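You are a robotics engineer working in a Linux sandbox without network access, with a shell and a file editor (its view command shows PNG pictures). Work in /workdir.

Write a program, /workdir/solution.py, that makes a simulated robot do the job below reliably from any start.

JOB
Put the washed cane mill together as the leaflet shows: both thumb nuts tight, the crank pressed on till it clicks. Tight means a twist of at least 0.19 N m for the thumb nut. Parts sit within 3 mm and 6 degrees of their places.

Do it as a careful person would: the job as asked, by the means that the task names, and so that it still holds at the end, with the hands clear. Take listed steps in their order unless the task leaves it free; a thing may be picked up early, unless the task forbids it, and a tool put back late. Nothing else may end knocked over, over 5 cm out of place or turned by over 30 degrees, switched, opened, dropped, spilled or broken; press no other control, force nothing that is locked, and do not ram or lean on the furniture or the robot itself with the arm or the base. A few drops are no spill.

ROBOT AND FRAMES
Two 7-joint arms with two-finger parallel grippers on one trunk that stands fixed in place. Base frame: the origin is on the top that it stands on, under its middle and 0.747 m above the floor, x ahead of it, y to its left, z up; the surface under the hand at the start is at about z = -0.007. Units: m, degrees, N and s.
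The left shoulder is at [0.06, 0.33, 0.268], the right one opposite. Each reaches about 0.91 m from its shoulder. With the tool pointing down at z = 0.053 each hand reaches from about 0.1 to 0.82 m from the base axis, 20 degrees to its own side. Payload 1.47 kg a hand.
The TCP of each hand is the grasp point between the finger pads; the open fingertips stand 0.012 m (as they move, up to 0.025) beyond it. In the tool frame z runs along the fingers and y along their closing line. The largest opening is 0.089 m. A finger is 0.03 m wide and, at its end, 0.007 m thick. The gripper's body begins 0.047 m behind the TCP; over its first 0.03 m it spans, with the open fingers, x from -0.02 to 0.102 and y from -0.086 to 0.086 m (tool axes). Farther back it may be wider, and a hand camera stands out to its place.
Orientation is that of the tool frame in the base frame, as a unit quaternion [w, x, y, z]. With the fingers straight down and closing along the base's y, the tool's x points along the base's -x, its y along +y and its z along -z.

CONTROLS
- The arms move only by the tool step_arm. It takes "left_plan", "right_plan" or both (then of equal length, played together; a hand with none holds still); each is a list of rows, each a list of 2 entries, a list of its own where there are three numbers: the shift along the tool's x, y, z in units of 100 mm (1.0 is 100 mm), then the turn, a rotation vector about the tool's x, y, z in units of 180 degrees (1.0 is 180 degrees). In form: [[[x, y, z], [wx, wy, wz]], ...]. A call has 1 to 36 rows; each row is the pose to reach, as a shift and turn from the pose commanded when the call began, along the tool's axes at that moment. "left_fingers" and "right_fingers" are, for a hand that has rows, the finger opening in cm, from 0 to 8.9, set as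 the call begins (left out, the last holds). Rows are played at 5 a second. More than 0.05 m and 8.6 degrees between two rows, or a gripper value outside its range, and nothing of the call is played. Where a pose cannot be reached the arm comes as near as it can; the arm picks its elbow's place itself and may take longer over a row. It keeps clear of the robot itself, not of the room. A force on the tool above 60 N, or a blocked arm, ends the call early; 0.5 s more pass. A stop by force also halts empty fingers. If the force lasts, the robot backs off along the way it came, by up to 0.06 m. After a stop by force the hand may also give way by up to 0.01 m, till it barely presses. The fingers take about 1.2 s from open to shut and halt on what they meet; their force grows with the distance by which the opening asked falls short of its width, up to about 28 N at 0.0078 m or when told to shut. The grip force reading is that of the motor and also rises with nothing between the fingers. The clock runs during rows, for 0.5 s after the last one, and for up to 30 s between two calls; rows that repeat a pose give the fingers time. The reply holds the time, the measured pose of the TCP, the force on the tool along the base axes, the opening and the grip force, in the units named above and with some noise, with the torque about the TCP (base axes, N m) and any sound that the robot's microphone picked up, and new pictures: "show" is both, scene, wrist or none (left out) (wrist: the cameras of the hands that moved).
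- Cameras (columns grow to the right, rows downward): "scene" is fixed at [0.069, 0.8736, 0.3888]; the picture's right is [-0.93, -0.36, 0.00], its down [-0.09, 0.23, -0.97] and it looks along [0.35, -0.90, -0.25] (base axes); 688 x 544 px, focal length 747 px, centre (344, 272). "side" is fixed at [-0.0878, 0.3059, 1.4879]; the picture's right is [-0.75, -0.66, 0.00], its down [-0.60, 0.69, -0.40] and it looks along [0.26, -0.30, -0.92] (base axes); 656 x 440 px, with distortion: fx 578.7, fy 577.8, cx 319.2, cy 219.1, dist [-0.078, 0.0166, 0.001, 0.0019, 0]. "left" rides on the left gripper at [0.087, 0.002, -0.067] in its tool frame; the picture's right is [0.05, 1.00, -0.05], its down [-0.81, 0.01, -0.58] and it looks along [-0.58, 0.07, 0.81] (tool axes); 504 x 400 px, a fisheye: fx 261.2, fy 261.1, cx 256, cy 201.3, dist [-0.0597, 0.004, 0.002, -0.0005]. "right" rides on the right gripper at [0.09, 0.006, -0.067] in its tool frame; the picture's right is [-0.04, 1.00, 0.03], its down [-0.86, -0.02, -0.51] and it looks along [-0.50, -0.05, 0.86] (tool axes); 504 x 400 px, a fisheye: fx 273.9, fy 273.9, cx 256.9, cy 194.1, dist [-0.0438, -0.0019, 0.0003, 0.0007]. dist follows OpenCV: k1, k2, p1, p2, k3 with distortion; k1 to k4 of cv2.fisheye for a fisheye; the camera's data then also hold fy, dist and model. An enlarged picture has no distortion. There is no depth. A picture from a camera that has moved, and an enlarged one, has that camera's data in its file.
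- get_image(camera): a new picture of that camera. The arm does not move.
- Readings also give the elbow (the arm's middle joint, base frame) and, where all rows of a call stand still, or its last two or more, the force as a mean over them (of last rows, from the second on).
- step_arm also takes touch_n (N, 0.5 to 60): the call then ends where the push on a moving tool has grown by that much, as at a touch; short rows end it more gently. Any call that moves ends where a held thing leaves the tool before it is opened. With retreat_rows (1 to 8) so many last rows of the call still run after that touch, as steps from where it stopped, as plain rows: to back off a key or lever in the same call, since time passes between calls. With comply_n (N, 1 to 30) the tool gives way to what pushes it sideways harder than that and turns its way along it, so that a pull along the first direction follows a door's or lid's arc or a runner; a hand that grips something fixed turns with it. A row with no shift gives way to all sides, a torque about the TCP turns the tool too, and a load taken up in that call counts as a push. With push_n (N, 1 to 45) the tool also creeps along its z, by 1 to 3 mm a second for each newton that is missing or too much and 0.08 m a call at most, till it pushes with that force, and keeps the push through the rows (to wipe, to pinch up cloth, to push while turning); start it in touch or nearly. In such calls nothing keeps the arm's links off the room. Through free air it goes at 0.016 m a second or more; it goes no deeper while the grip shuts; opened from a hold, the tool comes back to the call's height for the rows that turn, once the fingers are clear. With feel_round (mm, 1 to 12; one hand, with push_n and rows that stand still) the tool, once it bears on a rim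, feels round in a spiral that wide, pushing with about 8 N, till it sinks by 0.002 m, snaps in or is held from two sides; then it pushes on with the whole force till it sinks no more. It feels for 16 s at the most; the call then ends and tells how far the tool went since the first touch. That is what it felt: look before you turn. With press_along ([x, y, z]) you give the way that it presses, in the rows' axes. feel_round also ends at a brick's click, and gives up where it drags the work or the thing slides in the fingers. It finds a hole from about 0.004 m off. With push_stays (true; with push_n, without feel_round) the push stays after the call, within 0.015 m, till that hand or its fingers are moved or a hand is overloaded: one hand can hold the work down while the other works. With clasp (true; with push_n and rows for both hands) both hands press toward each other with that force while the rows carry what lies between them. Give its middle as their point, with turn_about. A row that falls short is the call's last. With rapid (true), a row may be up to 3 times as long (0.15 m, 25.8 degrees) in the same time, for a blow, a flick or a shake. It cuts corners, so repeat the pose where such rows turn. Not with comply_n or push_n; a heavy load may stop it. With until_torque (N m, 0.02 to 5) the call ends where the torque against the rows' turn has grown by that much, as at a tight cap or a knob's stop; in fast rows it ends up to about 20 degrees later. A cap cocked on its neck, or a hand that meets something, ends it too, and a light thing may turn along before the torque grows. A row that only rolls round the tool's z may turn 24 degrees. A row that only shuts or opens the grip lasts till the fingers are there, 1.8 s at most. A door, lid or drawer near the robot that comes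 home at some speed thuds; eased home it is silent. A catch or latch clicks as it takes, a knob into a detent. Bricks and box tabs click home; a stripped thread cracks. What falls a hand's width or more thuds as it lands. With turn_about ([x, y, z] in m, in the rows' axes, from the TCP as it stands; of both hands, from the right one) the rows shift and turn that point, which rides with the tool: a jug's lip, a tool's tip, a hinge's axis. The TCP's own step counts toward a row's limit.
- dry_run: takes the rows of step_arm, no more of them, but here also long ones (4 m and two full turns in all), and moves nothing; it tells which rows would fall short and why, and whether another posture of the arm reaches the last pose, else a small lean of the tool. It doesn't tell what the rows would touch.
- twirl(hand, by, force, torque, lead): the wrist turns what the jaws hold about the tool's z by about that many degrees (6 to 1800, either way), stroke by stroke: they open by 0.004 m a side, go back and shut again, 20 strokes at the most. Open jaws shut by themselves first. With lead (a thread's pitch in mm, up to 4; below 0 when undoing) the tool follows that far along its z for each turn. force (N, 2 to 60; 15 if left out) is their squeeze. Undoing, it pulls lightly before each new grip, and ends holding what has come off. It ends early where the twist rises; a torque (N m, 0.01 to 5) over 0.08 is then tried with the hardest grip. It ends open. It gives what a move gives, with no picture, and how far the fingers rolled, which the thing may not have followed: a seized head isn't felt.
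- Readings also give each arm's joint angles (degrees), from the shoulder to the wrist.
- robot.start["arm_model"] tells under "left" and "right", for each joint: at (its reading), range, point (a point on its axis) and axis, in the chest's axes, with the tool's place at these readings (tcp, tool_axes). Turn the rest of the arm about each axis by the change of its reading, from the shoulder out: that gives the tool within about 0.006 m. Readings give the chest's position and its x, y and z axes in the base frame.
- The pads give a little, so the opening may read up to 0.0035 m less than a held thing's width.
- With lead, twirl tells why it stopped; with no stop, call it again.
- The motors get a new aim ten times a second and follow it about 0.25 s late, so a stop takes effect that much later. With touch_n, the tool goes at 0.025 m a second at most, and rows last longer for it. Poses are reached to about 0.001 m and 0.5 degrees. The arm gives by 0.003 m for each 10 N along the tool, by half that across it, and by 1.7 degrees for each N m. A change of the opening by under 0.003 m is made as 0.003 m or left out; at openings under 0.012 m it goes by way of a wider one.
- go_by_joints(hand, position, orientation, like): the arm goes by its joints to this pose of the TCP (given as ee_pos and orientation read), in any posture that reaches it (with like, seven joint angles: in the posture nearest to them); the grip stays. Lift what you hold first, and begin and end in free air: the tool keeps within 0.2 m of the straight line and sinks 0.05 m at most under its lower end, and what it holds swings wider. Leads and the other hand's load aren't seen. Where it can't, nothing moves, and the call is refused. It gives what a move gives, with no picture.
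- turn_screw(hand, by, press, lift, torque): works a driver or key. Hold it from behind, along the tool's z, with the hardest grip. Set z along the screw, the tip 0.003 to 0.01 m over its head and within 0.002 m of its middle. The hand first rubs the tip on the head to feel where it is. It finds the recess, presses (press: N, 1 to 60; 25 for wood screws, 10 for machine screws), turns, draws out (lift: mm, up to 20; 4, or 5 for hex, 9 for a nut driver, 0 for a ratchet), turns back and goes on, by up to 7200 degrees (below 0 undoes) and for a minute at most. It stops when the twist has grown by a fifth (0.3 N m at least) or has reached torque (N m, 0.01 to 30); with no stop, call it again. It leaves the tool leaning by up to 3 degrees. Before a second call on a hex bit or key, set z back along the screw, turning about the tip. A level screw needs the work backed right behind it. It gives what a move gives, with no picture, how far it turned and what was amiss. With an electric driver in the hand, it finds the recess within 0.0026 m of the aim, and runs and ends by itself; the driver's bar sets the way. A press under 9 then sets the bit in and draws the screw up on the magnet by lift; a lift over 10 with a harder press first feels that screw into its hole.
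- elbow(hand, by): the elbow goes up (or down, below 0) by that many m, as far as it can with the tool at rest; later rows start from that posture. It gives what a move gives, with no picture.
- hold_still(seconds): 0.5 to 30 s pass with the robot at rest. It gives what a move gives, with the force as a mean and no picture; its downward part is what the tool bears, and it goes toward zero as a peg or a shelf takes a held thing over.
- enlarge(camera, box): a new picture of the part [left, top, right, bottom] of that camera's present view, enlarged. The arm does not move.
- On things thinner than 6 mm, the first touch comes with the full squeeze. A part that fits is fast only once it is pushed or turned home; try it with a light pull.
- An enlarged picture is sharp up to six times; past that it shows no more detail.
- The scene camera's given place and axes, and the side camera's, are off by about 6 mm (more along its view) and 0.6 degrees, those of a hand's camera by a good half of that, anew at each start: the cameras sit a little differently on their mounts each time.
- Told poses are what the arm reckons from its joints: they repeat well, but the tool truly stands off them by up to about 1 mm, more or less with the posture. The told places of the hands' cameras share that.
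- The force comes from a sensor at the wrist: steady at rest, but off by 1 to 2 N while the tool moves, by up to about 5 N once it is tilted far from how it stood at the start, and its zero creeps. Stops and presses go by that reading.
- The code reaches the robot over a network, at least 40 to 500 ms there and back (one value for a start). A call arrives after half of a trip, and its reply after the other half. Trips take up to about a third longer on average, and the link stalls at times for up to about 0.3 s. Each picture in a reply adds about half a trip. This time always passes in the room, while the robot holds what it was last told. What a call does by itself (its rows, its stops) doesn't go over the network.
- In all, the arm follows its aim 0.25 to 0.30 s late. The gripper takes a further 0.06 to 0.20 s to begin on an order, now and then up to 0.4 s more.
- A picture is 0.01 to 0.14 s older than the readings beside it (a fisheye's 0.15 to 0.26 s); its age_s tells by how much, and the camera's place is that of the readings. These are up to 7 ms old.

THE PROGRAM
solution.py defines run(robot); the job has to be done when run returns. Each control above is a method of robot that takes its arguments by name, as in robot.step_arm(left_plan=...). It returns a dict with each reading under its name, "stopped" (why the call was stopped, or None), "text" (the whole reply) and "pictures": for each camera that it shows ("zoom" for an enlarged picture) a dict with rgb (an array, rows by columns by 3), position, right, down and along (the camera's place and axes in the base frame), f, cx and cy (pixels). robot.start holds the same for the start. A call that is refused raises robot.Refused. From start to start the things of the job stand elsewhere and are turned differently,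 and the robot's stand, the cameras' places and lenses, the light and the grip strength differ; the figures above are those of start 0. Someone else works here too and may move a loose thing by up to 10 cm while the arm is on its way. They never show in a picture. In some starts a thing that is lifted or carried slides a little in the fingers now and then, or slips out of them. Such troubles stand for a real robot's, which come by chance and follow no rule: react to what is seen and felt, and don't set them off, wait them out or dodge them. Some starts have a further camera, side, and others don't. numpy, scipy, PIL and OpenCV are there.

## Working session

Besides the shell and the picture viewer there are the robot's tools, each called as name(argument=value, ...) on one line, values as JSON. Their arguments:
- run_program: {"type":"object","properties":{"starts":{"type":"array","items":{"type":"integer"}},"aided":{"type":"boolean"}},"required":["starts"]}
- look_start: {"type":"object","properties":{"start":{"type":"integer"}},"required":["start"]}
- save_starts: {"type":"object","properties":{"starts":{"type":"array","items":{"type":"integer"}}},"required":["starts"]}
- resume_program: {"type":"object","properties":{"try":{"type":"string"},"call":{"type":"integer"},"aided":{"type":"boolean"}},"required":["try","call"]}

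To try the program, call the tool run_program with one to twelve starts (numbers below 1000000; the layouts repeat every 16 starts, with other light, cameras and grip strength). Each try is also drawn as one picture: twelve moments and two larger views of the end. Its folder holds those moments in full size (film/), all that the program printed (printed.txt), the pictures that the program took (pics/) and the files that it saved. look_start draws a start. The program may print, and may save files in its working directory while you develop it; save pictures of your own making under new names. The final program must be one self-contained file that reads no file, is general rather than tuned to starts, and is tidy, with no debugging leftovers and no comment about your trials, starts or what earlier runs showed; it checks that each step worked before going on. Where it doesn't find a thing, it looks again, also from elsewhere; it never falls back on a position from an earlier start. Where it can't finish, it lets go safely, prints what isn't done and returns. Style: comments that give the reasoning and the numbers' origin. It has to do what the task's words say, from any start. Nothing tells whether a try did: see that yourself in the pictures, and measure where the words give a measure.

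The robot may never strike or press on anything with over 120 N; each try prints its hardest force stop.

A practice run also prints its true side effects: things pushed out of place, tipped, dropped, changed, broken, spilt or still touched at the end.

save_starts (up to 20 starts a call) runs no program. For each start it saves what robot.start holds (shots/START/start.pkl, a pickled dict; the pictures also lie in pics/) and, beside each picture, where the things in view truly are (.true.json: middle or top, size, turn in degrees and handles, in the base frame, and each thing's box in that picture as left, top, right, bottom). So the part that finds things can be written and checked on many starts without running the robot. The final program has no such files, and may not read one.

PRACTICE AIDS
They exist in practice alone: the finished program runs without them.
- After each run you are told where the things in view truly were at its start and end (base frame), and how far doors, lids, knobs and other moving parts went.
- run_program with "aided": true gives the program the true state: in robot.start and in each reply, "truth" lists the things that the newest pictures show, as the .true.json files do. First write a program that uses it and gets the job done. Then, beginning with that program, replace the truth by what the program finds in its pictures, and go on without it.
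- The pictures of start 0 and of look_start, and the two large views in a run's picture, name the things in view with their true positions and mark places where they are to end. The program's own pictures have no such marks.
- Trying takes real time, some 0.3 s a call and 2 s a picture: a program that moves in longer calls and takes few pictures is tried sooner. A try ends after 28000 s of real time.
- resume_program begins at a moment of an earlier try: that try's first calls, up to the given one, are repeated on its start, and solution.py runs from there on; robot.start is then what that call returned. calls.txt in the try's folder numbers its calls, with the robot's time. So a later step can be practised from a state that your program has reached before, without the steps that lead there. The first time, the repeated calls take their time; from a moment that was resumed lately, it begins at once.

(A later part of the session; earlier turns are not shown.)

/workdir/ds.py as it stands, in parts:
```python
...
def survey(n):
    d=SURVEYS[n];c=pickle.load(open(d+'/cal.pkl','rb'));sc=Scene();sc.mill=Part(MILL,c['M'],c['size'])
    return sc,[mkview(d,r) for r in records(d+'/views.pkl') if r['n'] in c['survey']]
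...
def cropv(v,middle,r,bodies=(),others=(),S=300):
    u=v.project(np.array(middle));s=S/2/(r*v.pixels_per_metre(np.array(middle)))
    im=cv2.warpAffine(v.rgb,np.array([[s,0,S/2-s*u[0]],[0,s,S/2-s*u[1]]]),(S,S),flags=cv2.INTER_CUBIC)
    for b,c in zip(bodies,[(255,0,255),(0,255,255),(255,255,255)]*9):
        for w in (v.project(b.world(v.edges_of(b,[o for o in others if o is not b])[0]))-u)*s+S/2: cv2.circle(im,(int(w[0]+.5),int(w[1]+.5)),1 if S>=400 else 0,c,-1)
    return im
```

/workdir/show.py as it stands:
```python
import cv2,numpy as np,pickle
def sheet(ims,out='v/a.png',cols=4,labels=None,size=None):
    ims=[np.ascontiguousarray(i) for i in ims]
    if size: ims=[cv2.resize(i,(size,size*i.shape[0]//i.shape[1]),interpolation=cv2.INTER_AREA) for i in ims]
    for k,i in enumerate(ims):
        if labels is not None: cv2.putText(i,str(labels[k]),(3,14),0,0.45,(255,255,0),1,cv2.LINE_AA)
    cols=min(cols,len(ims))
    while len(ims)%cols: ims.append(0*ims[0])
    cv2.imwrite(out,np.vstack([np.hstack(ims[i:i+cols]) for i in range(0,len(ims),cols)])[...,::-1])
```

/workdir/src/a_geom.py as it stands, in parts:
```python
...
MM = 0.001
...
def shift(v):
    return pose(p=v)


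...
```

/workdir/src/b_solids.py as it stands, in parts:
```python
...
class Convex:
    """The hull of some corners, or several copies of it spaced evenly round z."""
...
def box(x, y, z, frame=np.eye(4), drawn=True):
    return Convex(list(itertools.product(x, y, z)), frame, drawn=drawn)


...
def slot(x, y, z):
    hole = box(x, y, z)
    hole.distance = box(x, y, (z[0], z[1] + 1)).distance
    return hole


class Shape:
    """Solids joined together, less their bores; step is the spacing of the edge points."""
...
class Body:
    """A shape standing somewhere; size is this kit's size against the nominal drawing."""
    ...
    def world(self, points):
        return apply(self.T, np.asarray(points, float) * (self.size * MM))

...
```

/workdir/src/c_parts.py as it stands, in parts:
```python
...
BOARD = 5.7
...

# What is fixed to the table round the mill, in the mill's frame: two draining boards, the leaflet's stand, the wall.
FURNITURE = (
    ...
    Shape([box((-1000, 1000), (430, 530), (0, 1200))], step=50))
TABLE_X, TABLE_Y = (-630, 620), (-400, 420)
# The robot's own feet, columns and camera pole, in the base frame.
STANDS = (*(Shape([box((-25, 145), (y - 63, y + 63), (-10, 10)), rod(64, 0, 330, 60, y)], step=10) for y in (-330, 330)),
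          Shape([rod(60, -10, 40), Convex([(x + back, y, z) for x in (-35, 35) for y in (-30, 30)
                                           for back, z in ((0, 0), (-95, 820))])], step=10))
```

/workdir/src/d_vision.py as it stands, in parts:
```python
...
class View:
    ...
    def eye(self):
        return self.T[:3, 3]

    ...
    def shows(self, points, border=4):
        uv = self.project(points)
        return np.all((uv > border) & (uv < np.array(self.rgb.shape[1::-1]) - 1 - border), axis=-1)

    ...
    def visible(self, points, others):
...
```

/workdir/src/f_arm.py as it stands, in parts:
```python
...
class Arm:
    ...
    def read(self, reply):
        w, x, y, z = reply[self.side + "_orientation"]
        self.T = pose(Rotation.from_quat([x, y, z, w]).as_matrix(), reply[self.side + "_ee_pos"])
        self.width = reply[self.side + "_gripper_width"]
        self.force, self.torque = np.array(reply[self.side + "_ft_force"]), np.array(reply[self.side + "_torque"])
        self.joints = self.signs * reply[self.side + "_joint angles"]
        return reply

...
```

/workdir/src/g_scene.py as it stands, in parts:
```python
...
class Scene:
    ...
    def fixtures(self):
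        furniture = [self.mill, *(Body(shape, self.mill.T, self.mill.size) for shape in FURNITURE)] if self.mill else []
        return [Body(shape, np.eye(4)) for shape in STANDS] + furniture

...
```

```bash
cd /workdir && cat src/f_arm.py src/g_scene.py
```

```text
# ----------------------------------------------------------------------------
# An arm with its hand and camera
# ----------------------------------------------------------------------------

# From arm_model: shoulder to elbow, elbow to wrist, the two offsets from there to the TCP,
# and the angles by which the roll joints' axes lie off the two links.
UPPER_ARM, FOREARM, WRIST_OUT, WRIST_BACK = 0.2977, 0.3512, 0.076, 0.247
UPPER_SKEW, FORE_SKEW = 10.2, 12.75
UPPER_LINK = Shape([rod(85, -80, 340)], step=20)
WIDEST = 0.089
DOWN = np.diag([1.0, -1, -1, 1])    # fingers down, camera toward +x


class Trouble(Exception):
    """A step did not go as planned; the caller looks again and plans anew."""


def fingertip(width):
    """How far the tips stand beyond the TCP: they ride on 55 mm links, from 12 mm when open to 25 mm."""
    return np.sqrt(0.055 ** 2 - (width / 2 - 0.009) ** 2) - 0.030


def camera_pose(picture):
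    u, _, vt = np.linalg.svd(np.array([picture["right"], picture["down"], picture["along"]]).T)
    return pose(u @ vt, picture["position"])


@functools.cache
def finger_shape(width_mm):
    tip = fingertip(width_mm * MM) / MM
    return Shape([box((-17, 17), (width_mm / 2 - 1.5, width_mm / 2 + 9), (tip - 43, tip + 1)),
                  box((-10, 10), (width_mm / 2, width_mm / 2 + 17), (tip - 75, tip - 4))], step=10)


@functools.cache
def hand_balls(width_mm, gap_mm):
    """The hand as balls (x, y, z, radius; tool frame, m), open by a gap on each side of a part that wide.
    The first ten are the fingertips. The radii hold the clearance wanted: 0.7 mm at the pads, 3 mm elsewhere."""
    tip, y = fingertip(width_mm * MM) / MM, width_mm / 2 + gap_mm
    half = [(x, y + 3, tip - back, 3.7) for back in (3, 10, 18, 27, 37) for x in (-12.5, -6, 0, 6, 12.5)]
    half += [(x, y + 8, tip - back, 7) for back in (13, 23, 33, 44) for x in (-3, 3)]
    half += [(0, y + 12, tip - 48, 12), (0, y + 26, tip - 61, 12), (0, y + 39, tip - 73, 14), (0, 50, -72, 14)]
    half += [(x, across, -59, 15) for x in (-12, 12) for across in (10, 24, 38)]
    half += [(0, 24, -78, 30), (0, 18, -105, 36), (0, 13, -135, 41), (-45, 7, -93, 16), (-45, 7, -110, 16)]
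    balls = [(x, side * y, z, r) for x, y, z, r in half for side in (-1, 1)]
    balls += [(0, 0, -175, 45), (0, 0, -210, 45), (0, 0, -247, 52), (48, 0, -114, 12), (66, 0, -102, 12)]
    return np.array(balls) * MM


class Arm:
    def __init__(self, robot, side):
        self.robot, self.side = robot, side
        self.model, self.chest = robot.start["arm_model"][side], np.array(robot.start["chest position"])
        self.shoulder = self.chest + self.model["point"][0]
        # The left arm's roll joints count the other way round.
        self.signs = np.array([1] * 7 if side == "right" else [-1, 1, -1, 1, -1, 1, -1])
        self.lens = robot.start["pictures"][side]
        self.read(robot.start)
        self.mount = invert(self.T) @ camera_pose(self.lens)
        self.correction = np.eye(4)     # from the camera's told pose to its true one
        self.gains = np.ones(3)         # take the colour cast out of this camera's pictures
        self.parked = False
        self.held = self.hold = None    # the part in the fingers, and its pose in the tool frame

    def read(self, reply):
        w, x, y, z = reply[self.side + "_orientation"]
        self.T = pose(Rotation.from_quat([x, y, z, w]).as_matrix(), reply[self.side + "_ee_pos"])
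        self.width = reply[self.side + "_gripper_width"]
        self.force, self.torque = np.array(reply[self.side + "_ft_force"]), np.array(reply[self.side + "_torque"])
        self.joints = self.signs * reply[self.side + "_joint angles"]
        return reply

    def call(self, control, **arguments):
        try:
            reply = self.read(getattr(self.robot, control)(**arguments))
        except self.robot.Refused as refusal:
            raise Trouble(f"{control} was refused: {refusal}") from None
        if self.held:
            self.held.T = self.T @ self.hold
        return reply

    def posture(self, T):
        """Joint angles for tool poses with the elbow straight up, whether they are in easy reach, and points along the forearm."""
        x, z = T[..., :3, 0], T[..., :3, 2]
        wrist = flange = T[..., :3, 3] - WRIST_BACK * z - self.shoulder
        for i in range(10):
            out, length = unit(wrist * [1, 1, 0]), np.clip(norm(wrist), 0.06, UPPER_ARM + FOREARM - 1e-4)
            rise = np.arcsin(unit(wrist)[..., 2])
            upper = rise + np.arccos((UPPER_ARM ** 2 + length ** 2 - FOREARM ** 2) / (2 * UPPER_ARM * length))
            fore = (rise - np.arccos((FOREARM ** 2 + length ** 2 - UPPER_ARM ** 2) / (2 * FOREARM * length))
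                    - np.radians(FORE_SKEW))
            along, hinge = out * np.cos(fore)[..., None] + Z * np.sin(fore)[..., None], np.cross(out, Z)
            offset = unit(along - dot(along, z)[..., None] * z if i else np.cross(hinge, z))
            change = flange - WRIST_OUT * offset - wrist
            wrist = wrist + change * (0.6 if i else 1)
        bent = np.cross(z, offset)
        j2 = 90 - np.degrees(upper) - UPPER_SKEW
        j5 = np.degrees(np.arctan2(dot(np.cross(hinge, bent), along), dot(hinge, bent)))
        j7 = np.degrees(np.arctan2(dot(np.cross(offset, x), z), dot(offset, x)))
        joints = np.stack([bearing(out), j2, 0 * j2, 90 - j2 - np.degrees(fore), j5, angle(along, z), j7], -1)
        # Keep off the stretched and the folded arm, the straight wrist, the own column and the joints' ends.
        easy = ((norm(wrist) < 0.635) & (norm(wrist[..., :2]) > 0.125) & (norm(change) < 0.003)
                & np.all((joints > [-115, -90, -1, 0, -125, 13, -155]) & (joints < [115, 100, 1, 176, 125, 150, 155]), axis=-1))
        elbow = UPPER_ARM * (out * np.cos(upper)[..., None] + Z * np.sin(upper)[..., None])
        return joints, easy, self.shoulder + np.array([wrist + share * (elbow - wrist) for share in (0, 0.2, 0.4, 0.6, 0.8, 1)])

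    def tool_at(self, joints):
        T = pose(np.transpose(self.model["tool_axes"]), self.model["tcp"])
        for point, axis, degrees in reversed(list(zip(self.model["point"], self.model["axis"],
                                                      self.signs * joints - self.model["at"]))):
            T = turn(axis, degrees, np.array(point)) @ T
        return shift(self.chest) @ T

    def balls(self, T, width, gap=0.0):
        """Middles and radii of the balls that stand for the hand, its camera and the forearm."""
        hand = np.vstack([hand_balls(round(width / MM), round(gap / MM)), [*apply(self.mount, -0.013 * Z), 0.022]])
        forearm = np.moveaxis(self.posture(T)[2], 0, -2)
        return np.concatenate([apply(T, hand[:, :3]), forearm], axis=-2), np.r_[hand[:, 3], [0.055] * 6]

    def elbow_room(self, middles, radii):
        """The gap that such balls leave to this arm's upper link and to the other arm, which waits upright."""
        hand, upper = middles[..., :-6, :] - self.shoulder, middles[..., -1:, :] - self.shoulder
        along = np.clip(dot(hand, upper) / UPPER_ARM ** 2, 0, 1)
        own = norm(hand - along[..., None] * upper) - radii[:-6] - 0.072
        other = norm(middles[..., :2] - self.shoulder[:2] * [1, -1]) - radii - np.where(middles[..., 2] > 0.15, 0.125, 0.07)
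        return np.minimum(own.min(-1), other.min(-1))

    def held_out(self, azimuth, radius):
        return shift(self.shoulder) @ turn(Z, azimuth) @ shift((radius, 0, 0.11)) @ DOWN

    def swing_to(self, T):
        """By the joints, which also puts the elbow back up: under rows alone it drifts sideways."""
        x, y, z, w = Rotation.from_matrix(T[:3, :3]).as_quat().tolist()
        return self.call("go_by_joints", hand=self.side, position=T[:3, 3].tolist(), orientation=[w, x, y, z],
                         like=(self.signs * self.posture(T)[0]).tolist())

    def play(self, poses, fingers=None, **options):
        """Moves through the poses; rows count from the measured pose, so small errors don't pile up."""
        if fingers is not None:
            options[self.side + "_fingers"] = float(np.clip(fingers, 0, WIDEST) * 100)
        for i in range(0, len(poses), 36):
            steps = invert(self.T) @ np.array(poses[i:i + 36])
            rows = np.stack([steps[:, :3, 3] * 10, turn_vector(steps) / 180], axis=1)
            reply = self.call("step_arm", **{self.side + "_plan": rows.tolist()}, **options)
            if reply["stopped"]:
                break
        return reply

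    def settle(self, fingers=None):
        """Stands still till the pictures, which lag by a quarter of a second, have caught up."""
        if fingers is not None and abs(fingers - self.width) > 0.003:
            return self.play([self.T] * 2, fingers)
        return self.call("hold_still", seconds=0.5)

    def look(self, points):
        """An enlarged picture that takes in these points."""
        q = apply(invert(self.T @ self.mount @ self.correction), np.asarray(points))
        off_axis = np.arctan2(norm(q[:, :2]), q[:, 2])
        bent = off_axis * np.polyval([*self.lens["dist"][::-1], 1], off_axis ** 2)
        uv = unit(q[:, :2]) * bent[:, None] * [self.lens["f"], self.lens["fy"]] + [self.lens["cx"], self.lens["cy"]]
        limit = np.array(self.lens["rgb"].shape[1::-1])
        # No use in enlarging over six times; a box that is too wide can't be undistorted.
        half = np.clip(np.ptp(uv, axis=0).max() / 2, limit[0] / 12, 170)
        middle = np.clip((uv.min(0) + uv.max(0)) / 2, half, limit - half)
        box = [int(v) for v in (*(middle - half), *(middle + half))]
        picture = self.robot.enlarge(camera=self.side, box=box)["pictures"]["zoom"]
        # The camera's axes are told with one more digit than the tool's.
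        self.T = camera_pose(picture) @ invert(self.mount)
        return View(picture, camera_pose(picture) @ self.correction, self.screens(self.T, self.width), self.gains)

    def screens(self, T, width):
        """What the arm itself puts in its camera's way: the fingers and the upper link."""
        link = shift(self.shoulder) @ swing(Z, self.posture(T)[2][-1] - self.shoulder)
        return [Body(UPPER_LINK, link), *(Body(finger_shape(round(width / MM)), T @ turn(Z, a)) for a in (0, 180))]


def line(A, B, step=0.045):
    """Rows from A to B (without A), within the limits of 0.05 m and 8.6 degrees a row."""
    n = int(max(norm(B[:3, 3] - A[:3, 3]) / step, norm(turn_vector(B @ invert(A))) / 8)) + 1
    return [blend(A, B, (i + 1) / n) for i in range(n)]


# ----------------------------------------------------------------------------
# What is known to stand on the table
# ----------------------------------------------------------------------------

ONE_VIEW = 0.85     # what is seen from one side only counts for less
LIKELY, SURE = 0.52, 0.72       # likenesses: real parts reach 0.6 to 0.95, chance matches seldom 0.5


class Scene:
    def __init__(self):
        self.mill, self.parts = None, []

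    @property
    def level(self):
        return self.mill.T[2, 3] if self.mill else 0.0

    @property
    def ceiling(self):
        """The height that clears the studs (0.16 m) and whatever has been fitted so far by 25 mm."""
        return max([self.level + 0.165] + [part.world(part.shape.corners)[:, 2].max() for part in self.parts if part.fitted]) + 0.025

    def fixtures(self):
        furniture = [self.mill, *(Body(shape, self.mill.T, self.mill.size) for shape in FURNITURE)] if self.mill else []
        return [Body(shape, np.eye(4)) for shape in STANDS] + furniture

    def bodies(self, *without):
        return [body for body in self.fixtures() + self.parts if body not in without]

    def room(self, middles, radii, bodies, enough=0.01):
        """The narrowest gap between each set of balls and the table or the bodies, counted up to `enough`."""
        points, reach = middles.reshape(-1, 3), np.broadcast_to(radii, middles.shape[:-1]).ravel()
        gaps = np.minimum(points[:, 2] - self.level - reach, enough)
        low, high = (points.T - reach - enough), (points.T + reach + enough)
        for body in bodies:
            corners = body.world(body.shape.corners)
            near = np.flatnonzero(low[2] < corners[:, 2].max())
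            for i in (1, 0):
                near = near[(low[i, near] < corners[:, i].max()) & (high[i, near] > corners[:, i].min())]
            if len(near):
                gaps[near] = np.minimum(gaps[near], body.distance(points[near]) - reach[near])
        return gaps.reshape(middles.shape[:-1]).min(-1)

    def lay_down(self, part, eye):
        """One picture hardly tells how far off a small part is: slide it along the line of sight till it rests."""
        ray = (eye - part.middle) / (eye - part.middle)[2]
        hull = part.world(part.shape.skin)
        lifts = self.level - hull[:, 2].min() + np.arange(0, 0.055, 0.0015)
        sunk = -self.room(hull + lifts[:, None, None] * ray, 0.0, self.fixtures(), enough=0)
        # Brushing a wall is no reason to lift it onto the wall.
        best = np.argmin(sunk + lifts / 4)
        part.T = shift(lifts[best] * ray) @ part.T
        return sunk[best] < 0.005

    def short_of(self, kind):
        return kind.count - sum(part.kind is kind for part in self.parts)

    def on_table(self, point, border=0):
        x, y, _ = self.mill.local(point)
        return TABLE_X[0] + border < x < TABLE_X[1] - border and TABLE_Y[0] + border < y < TABLE_Y[1] - border

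    def showing(self, part, views, share=0.5):
        """Of the pictures that show so much of the part, the best one from each standpoint."""
        core, others = part.world(part.shape.core[:50]), self.bodies(part)
        ranked = sorted(((view.visible(core, others).mean(), i) for i, view in enumerate(views) if view.shows(part.middle)))
        return list({tuple(views[i].eye.round(2)): views[i] for seen, i in ranked if seen > share}.values())[-3:]

    def likeness(self, part, views, reach=0.004, give=(0.005,) * 3, lean=(6, 6, 10), axes=np.eye(3)):
        """Fits the part to the pictures, and tells how well its edges and its colour are borne out."""
        others, tints = self.bodies(part), []
        fit(part, views, others, reach, give, lean, axes)
        if part.kind.turns == TEETH:
            # Teeth that start far out of step don't pull into step by themselves.
            trials = [Body(part.shape, part.T @ turn(Z, third * 120 / TEETH), part.size) for third in (-1, 1)]
            for trial in trials:
                fit(trial, views, others, 0.002, give, lean, axes)
            vars(part).update(vars(max(part, *trials, key=lambda body: body.evidence)))
        core = part.world(part.shape.core[:50])
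        for view in views:
            u, v = view.project(core[view.visible(core, others)]).round().astype(int).T
            if len(u):
                tints.append(colour_mask(view.rgb[None, v, u], view.gains, part.kind.colours).mean())
        part.likeness = part.support * min(np.mean(tints or [0]) / 0.6, 1)
        return part.likeness

    def examine(self, rivals, eye, views):
        """The rival pose that explains most edges. Rollers differ in their axles alone, so both are tried."""
        tried = [part for part in rivals[:4] if self.lay_down(part, eye)
                 and self.likeness(part, self.showing(part, views)) > 0.6 * LIKELY]
        best = max(tried, key=lambda part: part.evidence, default=None)
        if best and best.kind.turns == TEETH:
            twin = Part(LONG_ROLLER if best.kind is SHORT_ROLLER else SHORT_ROLLER, best.T, best.size)
            self.likeness(twin, self.showing(best, views), reach=0.002)
            best = max(best, twin, key=lambda part: part.evidence)
        if best and len(self.showing(best, views)) < 2:
            best.likeness *= ONE_VIEW
        return best

    def recognise(self, views, fallen=False):
        """Adds the missing parts that these pictures show."""
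        wanted, found, tried = [kind for kind in KINDS if self.short_of(kind)], [], []
        places = [(score, rivals, view.eye) for view in views
                  for score, rivals in search(view, wanted, self.level + 0.003, self.mill.size, fallen) if score > 0.45]
        for _, rivals, eye in sorted(places, key=lambda place: -place[0]):
            first, sure = rivals[0], [part for part in found if part.likeness > SURE]
            if (self.on_table(first.middle) and sum(part.kind is first.kind for part in sure) < self.short_of(first.kind)
                    and sum(kind is first.kind and norm(middle - first.middle) < 0.015 for kind, middle in tried) < 2
                    and self.lay_down(first, eye) and not any(map(first.overlaps, self.parts + sure))):
                tried.append((first.kind, first.middle))
                found += filter(None, [self.examine(rivals, eye, views)])
        self.found = found  #D
        for part in sorted(found, key=lambda part: -part.likeness):
            if part.likeness > LIKELY and self.short_of(part.kind) and not any(map(part.overlaps, self.parts)):
                self.parts.append(part)
                log('found', part.kind.name, part.likeness, part.middle / MM, 'tilt', angle(part.T[:3, 2], Z))  #D
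```

```bash
cd /workdir && cat src/i_crew.py devhooks.py devtail.py ds.py p_survey.py t_rec.py
```

```text
# ----------------------------------------------------------------------------
# Getting about, and looking round
# ----------------------------------------------------------------------------

SIGHT = unit((-0.36, 0, 1))     # in the tool frame: 20 degrees off the tool, it passes clear of the open fingers
ATTITUDES = np.array([turn(Z, side) @ turn(Y, slant) @ turn(Z, heading - side) @ DOWN @ swing(SIGHT, Z)
                      for slant in (0, 15, 30, 45) for side in range(0, 360 if slant else 1, 30)
                      for heading in range(0, 360, 15)])


def ball(middle, radius):
    return middle + radius * np.vstack([np.eye(3), -np.eye(3)])


class Crew:
    """The two arms in their scene. One works at a time, while the other waits out at its side."""

    def __init__(self, robot):
        self.arms, self.scene = [Arm(robot, side) for side in ("left", "right")], Scene()

    def passable(self, arm, poses):
        middles, radii = arm.balls(poses, arm.width)
        if np.any(arm.elbow_room(middles, radii) < 0):
            return False
        if arm.held:
            load = apply(arm.hold, arm.held.shape.skin * arm.held.size * MM)
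            middles, radii = np.concatenate([middles, apply(poses, load)], axis=-2), np.r_[radii, [0.003] * len(load)]
        return np.all(self.scene.room(middles, radii, self.scene.bodies(arm.held)) > 0.008)

    def swing(self, arm, T):
        """Swings over to T: directly if that way is free, else with the hand drawn in."""
        start, end = arm.held_out(arm.joints[0], 0.3), arm.held_out(arm.posture(T)[0][0], 0.3)
        for stops in ([T], [start, T], [end, T], [start, end, T]):
            postures = [arm.joints] + [arm.posture(stop)[0] for stop in stops]
            way = [arm.tool_at(joints) for a, b in itertools.pairwise(postures) for joints in np.linspace(a, b, 14)[1:]]
            if self.passable(arm, np.array(way[:-1])):
                break
        for stop in stops:
            if stopped := arm.swing_to(stop)["stopped"]:
                raise Trouble(stopped)

    def park(self, arm):
        if not arm.parked:
            self.swing(arm, arm.held_out(70 * np.sign(arm.shoulder[1]), 0.42))
            arm.parked = True

    def travel(self, arm, T):
        self.park(self.arms[arm is self.arms[0]])
        arm.parked = False
        self.swing(arm, T)

    def stand_over(self, target, distance, toward=Z, heading=0, arms=None):
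        """Brings a camera to look at the target, from as nearly that direction as it can, and returns its arm.
        The hand's heading counts from the line that runs from the shoulder out to the target."""
        choices = []
        for arm in arms or self.arms:
            poses, back = ATTITUDES.copy(), -ATTITUDES[:, :3, :3] @ SIGHT
            poses[:, :3, 3] = target + distance * back - poses[:, :3, :3] @ arm.mount[:3, 3]
            joints, easy, _ = arm.posture(poses)
            # In degrees off the direction: a twisted wrist, the own shoulder in the picture and a change of arms cost too.
            cramped = np.maximum(0.22 - norm((target + back * 0.28 - arm.shoulder)[:, :2]), 0)
            cost = (angle(back, toward) + np.abs(joints[:, 4]) / 4 + 200 * cramped + 8 * arm.parked
                    + np.abs(wrap(bearing(poses[:, :3, 0]) - bearing(target - arm.shoulder) - heading)) / 6)
            usable = easy & (poses[:, 2, 3] > self.scene.ceiling + 0.03)
            choices += zip(cost[usable], itertools.repeat(arm), poses[usable])
        for _, arm, T in sorted(choices, key=lambda choice: choice[0]):
            if self.passable(arm, T):
                with contextlib.suppress(Trouble):
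                    self.travel(arm, T)
                    arm.settle(WIDEST)
                    return arm
        raise Trouble("there is no place to look from")

    def find_mill(self):
        """Looks along the table, from the middle outward, for the mill's base."""
        for y in (0.0, -0.2, 0.2, -0.45, 0.45):
            target = np.array([0.35, y, 0])
            arm = self.stand_over(target, 0.55)
            for _, (mill, *_) in search(arm.look(ball(target, 0.36)[[0, 1, 3, 4]]), [MILL], 0, 1)[:2]:
                view = arm.look(ball(mill.middle, 1.15 * mill.radius))
                for reach in (0.016, 0.006):
                    fit(mill, [view], reach=reach, give=(0.02,) * 3, lean=(1, 1, 10))
                log('mill', y, mill.support, mill.seen, mill.T[:3, 3] / MM, bearing(mill.T[:3, 0]))  #D
                if mill.support > 0.55 and mill.seen > 400:
                    self.scene.mill = mill
                    return
        raise Trouble("the mill's base is nowhere to be seen")

    def calibrate(self):
        """The hands' cameras sit some millimetres off their told places, and the holes leave about one.
        So each camera sees the mill from seven sides, and what makes all views agree is taken as true:
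        the cameras' places, the mill's pose and the kit's size."""
        mill, sightings = self.scene.mill, []
        for arm in sorted(self.arms, key=lambda arm: arm.parked):
            target = mill.world((0, -25, 50))
            for distance, slant, side, heading in ((0.52, 10, 180, 0), (0.33, 20, 110, 110), (0.48, 45, 100, 110), (0.38, 45, 0, 0),
                                                   (0.30, 20, 0, 0), (0.48, 45, -100, -110), (0.33, 20, -110, -110)):
                toward = (turn(Z, bearing(target - arm.shoulder) + side) @ turn(Y, slant))[:3, 2]
                self.stand_over(target, distance, toward, heading, [arm])
                view = arm.look(ball(mill.middle, 1.05 * mill.radius))
                sightings.append((arm, view, view.T, Part(MILL, mill.T, mill.size)))
            arm.gains = colour_gains([view for owner, view, _, _ in sightings if owner is arm])
        marks = np.array([(-100, 0, 150), (100, 0, 150), (-100, -50, 40), (100, 30, 40)])

        def unpack(x):
            placed = shift(x[12:15] * MM) @ turn(x[15:18], about=mill.T[:3, 3]) @ level
            return {arm: shift(c[:3] * MM) @ turn(c[3:]) for arm, c in zip(self.arms, (x[:6], x[6:12]))}, placed, 1 + x[18] / 100

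        def misfit(x):
            corrections, T, size = unpack(x)
            # One picture can't tell a large mill from a near one: the marks scale about the lens.
            errors = [seen * size - apply(invert(told @ corrections[arm]) @ T, marks * size * MM) for arm, told, seen in good]
            return np.r_[np.ravel(np.divide(errors, (0.0004, 0.0004, 0.0008))), x[:12] / np.tile([3, 3, 5, 0.4, 0.4, 0.4], 2), x[15:17] / 0.05, x[18] / 3]

        for reach in (0.014, 0.003):
            good = [(arm, told, apply(invert(view.T), seen.world(marks)) / seen.size) for arm, view, told, seen in sightings
                    if fit(seen, [view], reach=reach, give=(0.02,) * 3, lean=(1, 1, 2)) > 0.5]
            log('calib', [round(s.support, 2) for *_, s in sightings])  #D
            if any(sum(owner is arm for owner, _, _ in good) < 3 for arm in self.arms):
                raise Trouble("the mill's base doesn't show clearly enough")
            level = shift(mill.T[:3, 3]) @ turn(Z, bearing(mill.T[:3, 0]))
            solution = least_squares(misfit, np.zeros(19), loss="soft_l1", f_scale=1.5)
            log(solution.x.round(2), 'rms', np.std(solution.fun[:-15]) / 2, np.abs(solution.fun[:-15]).reshape(-1, 12).max(1) / 2)  #D
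            corrections, mill.T, mill.size = unpack(solution.x)
            for arm, view, told, seen in sightings:
                arm.correction, view.T, seen.T, seen.size = corrections[arm], told @ corrections[arm], mill.T, mill.size

    def survey_views(self, sideways):
        """Pictures of the whole table from six places, at about two pixels a millimetre."""
        mill = self.scene.mill
        for x, y in ((-400, -175), (-400, 175), (0, 175), (0, -175), (400, -175), (400, 130))[::1 if sideways < 0 else -1]:
            arm = self.stand_over(mill.world((x, y, 0)), 0.52, mill.T[:3, :3] @ (sideways, 0.4 if y < 0 else -0.1, 1))
            for dx, dy in itertools.product((-100, 100), (-90, 90)):
                yield arm.look(mill.world([(x + dx + a, y + dy + b, 0) for a in (-135, 135) for b in (-125, 125)]))

    def survey(self, fallen=False):
        """Looks the table over from two sides, and from further ones while parts are missing."""
        views = []
        for sides in ((-0.3, 0.3), (0,), (-0.6, 0.6)):
            views += [view for side in sides for view in self.survey_views(side)]
            self.scene.recognise(views, fallen)
            if not any(map(self.scene.short_of, KINDS)):
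                break
            fallen = True



# ---- dev only
import pickle, time as _time, traceback as _tb
np.set_printoptions(precision=2, suppress=True, linewidth=200)
_state = dict(t=0.0, n=0, calls=0, truth=None)
def log(*a):
    print(f"[{_state['t']:.0f}s c{_state['calls']} cpu{_time.process_time():.0f}]", *[round(float(x), 3) if isinstance(x, (float, np.floating)) else x for x in a], file=open('log.txt', 'a'))
_call, _look = Arm.call, Arm.look
def _dcall(self, control, **k):
    _state['calls'] += 1
    r = _call(self, control, **k)
    _state['t'] = r['t']
    opts = {a: b for a, b in k.items() if not a.endswith('_plan') and a not in ('position', 'orientation', 'like', 'hand')}
    print(_state['calls'], self.side, control, opts, '->', r['text'].replace('\n', ' | '), file=open('replies.txt', 'a'))
    return r
def _dlook(self, points):
    _state['calls'] += 1
    v = _look(self, points)
    v.n = _state['n'] = _state['n'] + 1
    with open('views.pkl', 'ab') as f:
        pickle.dump(dict(n=v.n, call=_state['calls'], side=self.side, T=self.T, w=self.width, C=v.T, gains=self.gains, f=v.f, cx=v.centre[0] + .5, cy=v.centre[1] + .5), f)
    return v
Arm.call, Arm.look = _dcall, _dlook

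_run = run
def run(robot):
    try:
        _run(robot)
    except Exception:
        log('CRASH', _tb.format_exc()); print('CRASH')
# dev: load a run's views. from ds import *  (execs all of src)
from devlib import *
import sys,time
exec(src())
def log(*a): pass
NAMES={'flanged bush':BUSH,'long-axle roller':LONG_ROLLER,'short-axle roller':SHORT_ROLLER,'feed plate':FEED_PLATE,'tasting cup':CUP,'juice strainer':STRAINER,'juice chute':CHUTE,'mill top plate':TOP_PLATE,'thumb nut':NUT}
def records(f):
    out=[]
    with open(f,'rb') as h:
        while True:
            try: out.append(pickle.load(h))
            except EOFError: return out
def mkview(d,r,C=None,gains=None):
    rgb=cv2.imread(sorted(glob.glob(d+'/pics/*_zoom.png'),key=lambda f:int(os.path.basename(f).split('_')[0]))[r['n']-1])[...,::-1].copy()
    v=View(dict(rgb=rgb,f=r['f'],cx=r['cx'],cy=r['cy']),r['C'] if C is None else C,ARMS[r['side']].screens(r['T'],r['w']),r['gains'] if gains is None else gains);v.n=r['n'];v.r=r;return v
def truth(n):
    T={}
    for f in glob.glob(f'shots/{n}/pics/*.true.json'):
        for t in json.load(open(f))['things']:
            if t['name'] in NAMES:T[t['name'],tuple(t['centre'])]=t
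    return list(T.values())
class Rob:
    def __init__(s,n): s.start=pickle.load(open(f'shots/{n}/start.pkl','rb'))
ARMS={s:Arm(Rob(0),s) for s in('left','right')}
SURVEYS={0:'runs/013_start0',**{n:f'runs/016_start{n}' for n in(1,2,3,4,5,7,8,9,27,12,13,14)}}
def survey(n):
    d=SURVEYS[n];c=pickle.load(open(d+'/cal.pkl','rb'));sc=Scene();sc.mill=Part(MILL,c['M'],c['size'])
    return sc,[mkview(d,r) for r in records(d+'/views.pkl') if r['n'] in c['survey']]
def overlay(v,bodies,others=(),col=(255,0,255),im=None):
    im=v.rgb.copy() if im is None else im
    for b in bodies:
        p,_=v.edges_of(b,[o for o in others if o is not b])
        for u in v.project(b.world(p)): im[int(round(u[1])),int(round(u[0]))]=col
    return im
def cropv(v,middle,r,bodies=(),others=(),S=300):
    u=v.project(np.array(middle));s=S/2/(r*v.pixels_per_metre(np.array(middle)))
    im=cv2.warpAffine(v.rgb,np.array([[s,0,S/2-s*u[0]],[0,s,S/2-s*u[1]]]),(S,S),flags=cv2.INTER_CUBIC)
    for b,c in zip(bodies,[(255,0,255),(0,255,255),(255,255,255)]*9):
        for w in (v.project(b.world(v.edges_of(b,[o for o in others if o is not b])[0]))-u)*s+S/2: cv2.circle(im,(int(w[0]+.5),int(w[1]+.5)),1 if S>=400 else 0,c,-1)
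    return im
def run(robot):
    c=Crew(robot)
    for a in sorted(c.arms,key=lambda a:-a.T[1,3]*np.sign(a.shoulder[1])): c.park(a)
    c.find_mill(); c.calibrate()
    ns=[v.n for v in c.survey_views()]
    log('done')
    pickle.dump(dict(M=c.scene.mill.T,size=c.scene.mill.size,cor={a.side:a.correction for a in c.arms},gains={a.side:a.gains for a in c.arms},survey=ns),open('cal.pkl','wb'))
from ds import *
import ds
def one(n):
    sc,V=survey(n);t=truth(n);t0=time.process_time();ds.ONE_VIEW=0.95;sc.recognise(V);msg=[]
    for p in sc.parts:
        d=[norm(p.middle[:2]-x['centre'][:2]) for x in t if NAMES[x['name']] is p.kind]
        if d and min(d)>.008: msg.append(f'FALSE {p.kind.name} {p.likeness:.2f} {p.middle} tilt {angle(p.T[:3,2],Z):.0f}')
    for x in t:
        if not any(p.kind is NAMES[x['name']] and norm(p.middle[:2]-x['centre'][:2])<.008 for p in sc.parts): msg.append(f"MISS {x['name']} {x['centre']} "+str([(p.kind.name,round(float(p.likeness),2)) for p in sc.found if norm(p.middle[:2]-x['centre'][:2])<.02]))
    print(n,len(sc.parts),len(sc.found),f'cpu {time.process_time()-t0:.0f}','low',[(p.kind.name[:6],round(float(p.likeness),2)) for p in sc.parts[-3:]],*msg,flush=True)
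    return n,[(p.kind.name,p.T) for p in sc.parts]
if __name__=='__main__':
    from multiprocessing import Pool
    pickle.dump(dict(Pool(2).map(one,list(SURVEYS),1)),open('rec.pkl','wb'))
```

View /workdir/start0/pics/000_scene.png

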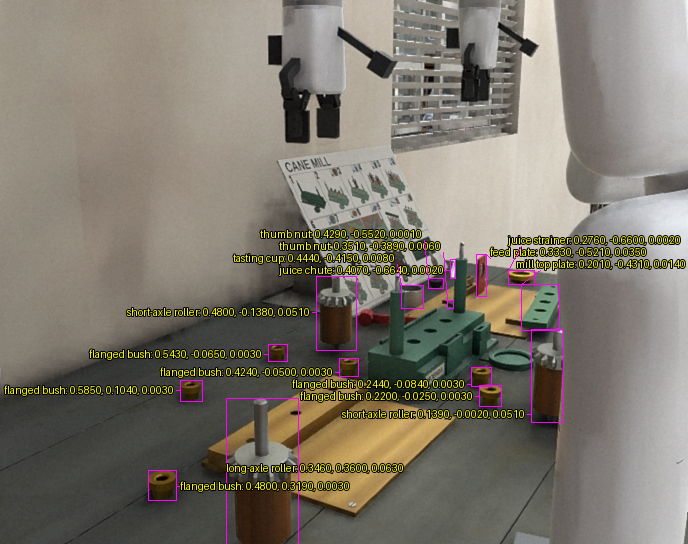

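```bash
cd /workdir && cat devlib.py | head -40; ls runs; python3 -c "
import pickle,numpy as np
np.set_printoptions(precision=3,suppress=True)
r=pickle.load(open('rec.pkl','rb'))
for n,v in r.items(): print(n,len(v))
"; tail -3 runs/016_start1/replies.txt | cut -c1-900
```

```text
import json,glob,cv2,numpy as np,pickle,os
from show import sheet
np.set_printoptions(precision=2,suppress=True,linewidth=170)
def loadpic(f):
    f=f.rsplit('.',1)[0] if f.endswith(('.png','.json')) else f
    c=json.load(open(f+'.json'));c={k:(np.array(v) if isinstance(v,list) else v) for k,v in c.items()};c['rgb']=cv2.imread(f+'.png')[...,::-1].copy();return c
def ray(c,u,v,rot=True):
    if rot:u,v=503-u,503-v
    d=c['along']+c['right']*(u-c['cx'])/c['f']+c['down']*(v-c['cy'])/c['f'];return d/np.linalg.norm(d)
def tri(obs):
    A=np.zeros((3,3));b=np.zeros(3)
    for c,u,v in obs:
        d=ray(c,u,v);M=np.eye(3)-np.outer(d,d);A+=M;b+=M@c['position']
    return np.linalg.solve(A,b)
def onz(c,u,v,z):
    d=ray(c,u,v);return c['position']+d*(z-c['position'][2])/d[2]
def src(upto='z'):
    return ''.join(open(f).read() for f in sorted(glob.glob('/workdir/src/*.py')) if os.path.basename(f)[0]<=upto)
002_start0
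003_start0
005_start0
006_start13
006_start14
006_start27
007_start1
007_start10
007_start12
007_start15
007_start2
007_start3
007_start4
007_start5
007_start6
007_start7
007_start8
007_start9
008_start0
009_start0
010_start0
011_start0
012_start0
013_start0
014_start1
014_start12
014_start13
014_start14
014_start2
014_start27
014_start3
014_start4
014_start5
014_start7
014_start8
014_start9
015_start0
015_start2
016_start1
016_start12
016_start13
016_start14
016_start2
016_start27
016_start3
016_start4
016_start5
016_start7
016_start8
016_start9
0 17
1 17
2 16
3 15
4 17
5 17
7 16
8 16
9 16
27 15
12 16
13 15
14 16
90 right hold_still {'seconds': 0.5} -> t: 119.2 | left_ee_pos: [0.2034, 0.7247, 0.3779] | left_orientation: [0.002, 0.819, 0.574, -0.001] | left_ft_force: [0.3, 0.5, -0.2] | left_mean force: [0.32, 0.51, -0.25] | left_torque: [-0.08, 0.06, 0.0] | left_gripper_width: 0.0888 | left_gripper_force: 0.0 | left_joint angles: [-66.5, -10.4, -3.2, 103.5, -0.5, 87.1, 0.5] | left_elbow: [0.0568, 0.3301, 0.5661] | right_ee_pos: [0.0698, -0.4316, 0.4023] | right_orientation: [-0.168, 0.938, 0.231, 0.197] | right_ft_force: [-0.3, -0.2, -0.6] | right_mean force: [-0.14, -0.16, -0.64] | right_torque: [0.07, -0.06, -0.01] | right_gripper_width: 0.0888 | right_gripper_force: 0.0 | right_joint angles: [-102.7, -46.7, -3.6, 125.3, 10.1, 129.1, -127.7] | right_elbow: [0.096, -0.1571, 0.5071] | chest position: [0.0001, 0.0001, 0.2679] | chest axes: [[1.0, 0.0, 0.0], [0.0, 1.0, 0.0], [0.0, 0.0, 1.0]]
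95 right go_by_joints {} -> t: 123.0 | left_ee_pos: [0.2033, 0.7247, 0.3779] | left_orientation: [0.002, 0.819, 0.574, -0.001] | left_ft_force: [0.4, 0.6, -0.3] | left_torque: [-0.1, 0.07, 0.0] | left_gripper_width: 0.0888 | left_gripper_force: 0.0 | left_joint angles: [-66.5, -10.4, -3.2, 103.5, -0.5, 87.1, 0.5] | left_elbow: [0.0568, 0.3301, 0.5661] | right_ee_pos: [0.3646, -0.3183, 0.4236] | right_orientation: [0.001, 0.985, 0.001, 0.172] | right_ft_force: [0.0, -0.3, -0.5] | right_torque: [0.05, -0.03, 0.02] | right_gripper_width: 0.0888 | right_gripper_force: 0.0 | right_joint angles: [2.7, -47.1, 0.1, 129.1, -0.9, 78.2, 2.8] | right_elbow: [-0.1179, -0.338, 0.506] | chest position: [0.0001, 0.0001, 0.2679] | chest axes: [[1.0, 0.0, 0.0], [0.0, 1.0, 0.0], [0.0, 0.0, 1.0]]
96 right hold_still {'seconds': 0.5} -> t: 124.1 | left_ee_pos: [0.2033, 0.7247, 0.3779] | left_orientation: [0.002, 0.819, 0.574, -0.001] | left_ft_force: [0.4, 0.6, -0.4] | left_mean force: [0.35, 0.54, -0.34] | left_torque: [-0.11, 0.06, 0.0] | left_gripper_width: 0.0888 | left_gripper_force: 0.1 | left_joint angles: [-66.5, -10.4, -3.2, 103.5, -0.5, 87.1, 0.5] | left_elbow: [0.0568, 0.3301, 0.5661] | right_ee_pos: [0.3645, -0.3186, 0.4235] | right_orientation: [0.0, 0.985, 0.001, 0.172] | right_ft_force: [-0.1, -0.5, -0.3] | right_mean force: [-0.04, -0.4, -0.36] | right_torque: [0.07, -0.03, 0.03] | right_gripper_width: 0.0888 | right_gripper_force: 0.0 | right_joint angles: [2.7, -47.1, 0.1, 129.1, -0.9, 78.2, 2.7] | right_elbow: [-0.119, -0.3379, 0.5059] | chest position: [0.0001, 0.0001, 0.2679] | chest axes: [[1.0, 0.0, 0.0], [0.0, 1.0, 0.0], [0.0, 0.0, 1.0]]
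```

```bash
cd /workdir && python3 - <<'E'
s=open('src/c_parts.py').read()
a=s.index("# What is fixed to the table round the mill")
b=s.index("TABLE_X, TABLE_Y")
new='''# What is fixed to the table round the mill, in the mill's frame. The two draining boards grow with the kit,
# about middles that stay put; the leaflet's stand and the wall are always the same.
BOARDS = (
    ((-291.2, -19.3, 0),
     Shape([box((-118.5, 118.5), (-90.2, 90.2), (-20, BOARD)), box((-118.5, 118.5), (27.8, 84.8), (3, 22))], step=5)),
    ((308.1, 17.3, 0),
     Shape([box((-134.8, 134.8), (-108, 108), (-20, BOARD)), box((-35.3, -12), (51.5, 79.6), (3, 13.4)),
            box((104, 130), (82.1, 95.1), (3, 19.8)), box((106, 124.4), (52.5, 59.7), (3, 20.3)),
            box((-87.4, -78), (-105, -56), (3, 15.1)), box((73.6, 83), (-105, -56), (3, 15.1)),
            box((20.5, 77.2), (58.6, 72.5), (3, 18.9))], [slot((24, 73.7), (62.1, 69.1), (BOARD, 18.9))], step=5)))
FURNITURE = (Shape([Convex([(x, y, z) for x in (119, 551) for y, z in ((202, 0), (351, 266), (370, 0))])], step=10),
             Shape([box((-1000, 1000), (440, 540), (0, 1200))], step=50))
'''
open('src/c_parts.py','w').write(s[:a]+new+s[b:])
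s=open('src/g_scene.py').read()
s=s.replace('''        furniture = [self.mill, *(Body(shape, self.mill.T, self.mill.size) for shape in FURNITURE)] if self.mill else []
        return [Body(shape, np.eye(4)) for shape in STANDS] + furniture
''','''        fixed = [Body(shape, np.eye(4)) for shape in STANDS]
        if mill := self.mill:
            fixed += [Body(shape, mill.T @ shift(np.multiply(middle, MM)), mill.size) for middle, shape in BOARDS]
            fixed += [mill, *(Body(shape, mill.T) for shape in FURNITURE)]
        return fixed
''')
open('src/g_scene.py','w').write(s)
E
cat > t_f.py <<'E'
from ds import *
ims=[]
for n in (5,7):
    sc,V=survey(n)
    fx=sc.fixtures()
    for x,y in ((-402,-109),(-165,71),(165,-91),(434,124),(212,-60),(350,80)):
        p=sc.mill.world((x,y,5))
        vs=[v for v in V if v.shows(p,60) and v.visible(p[None]+[0,0,.02],[])[0]]
        if vs: ims.append(cropv(vs[0],p,0.05,fx[3:5],S=220))
        else: ims.append(np.zeros((220,220,3),np.uint8))
cv2.imwrite('v/a.png',np.vstack([np.hstack(ims[:6]),np.hstack(ims[6:])])[...,::-1])
E
export OPENBLAS_NUM_THREADS=1; python3 t_f.py
```

```text
(no output)
```

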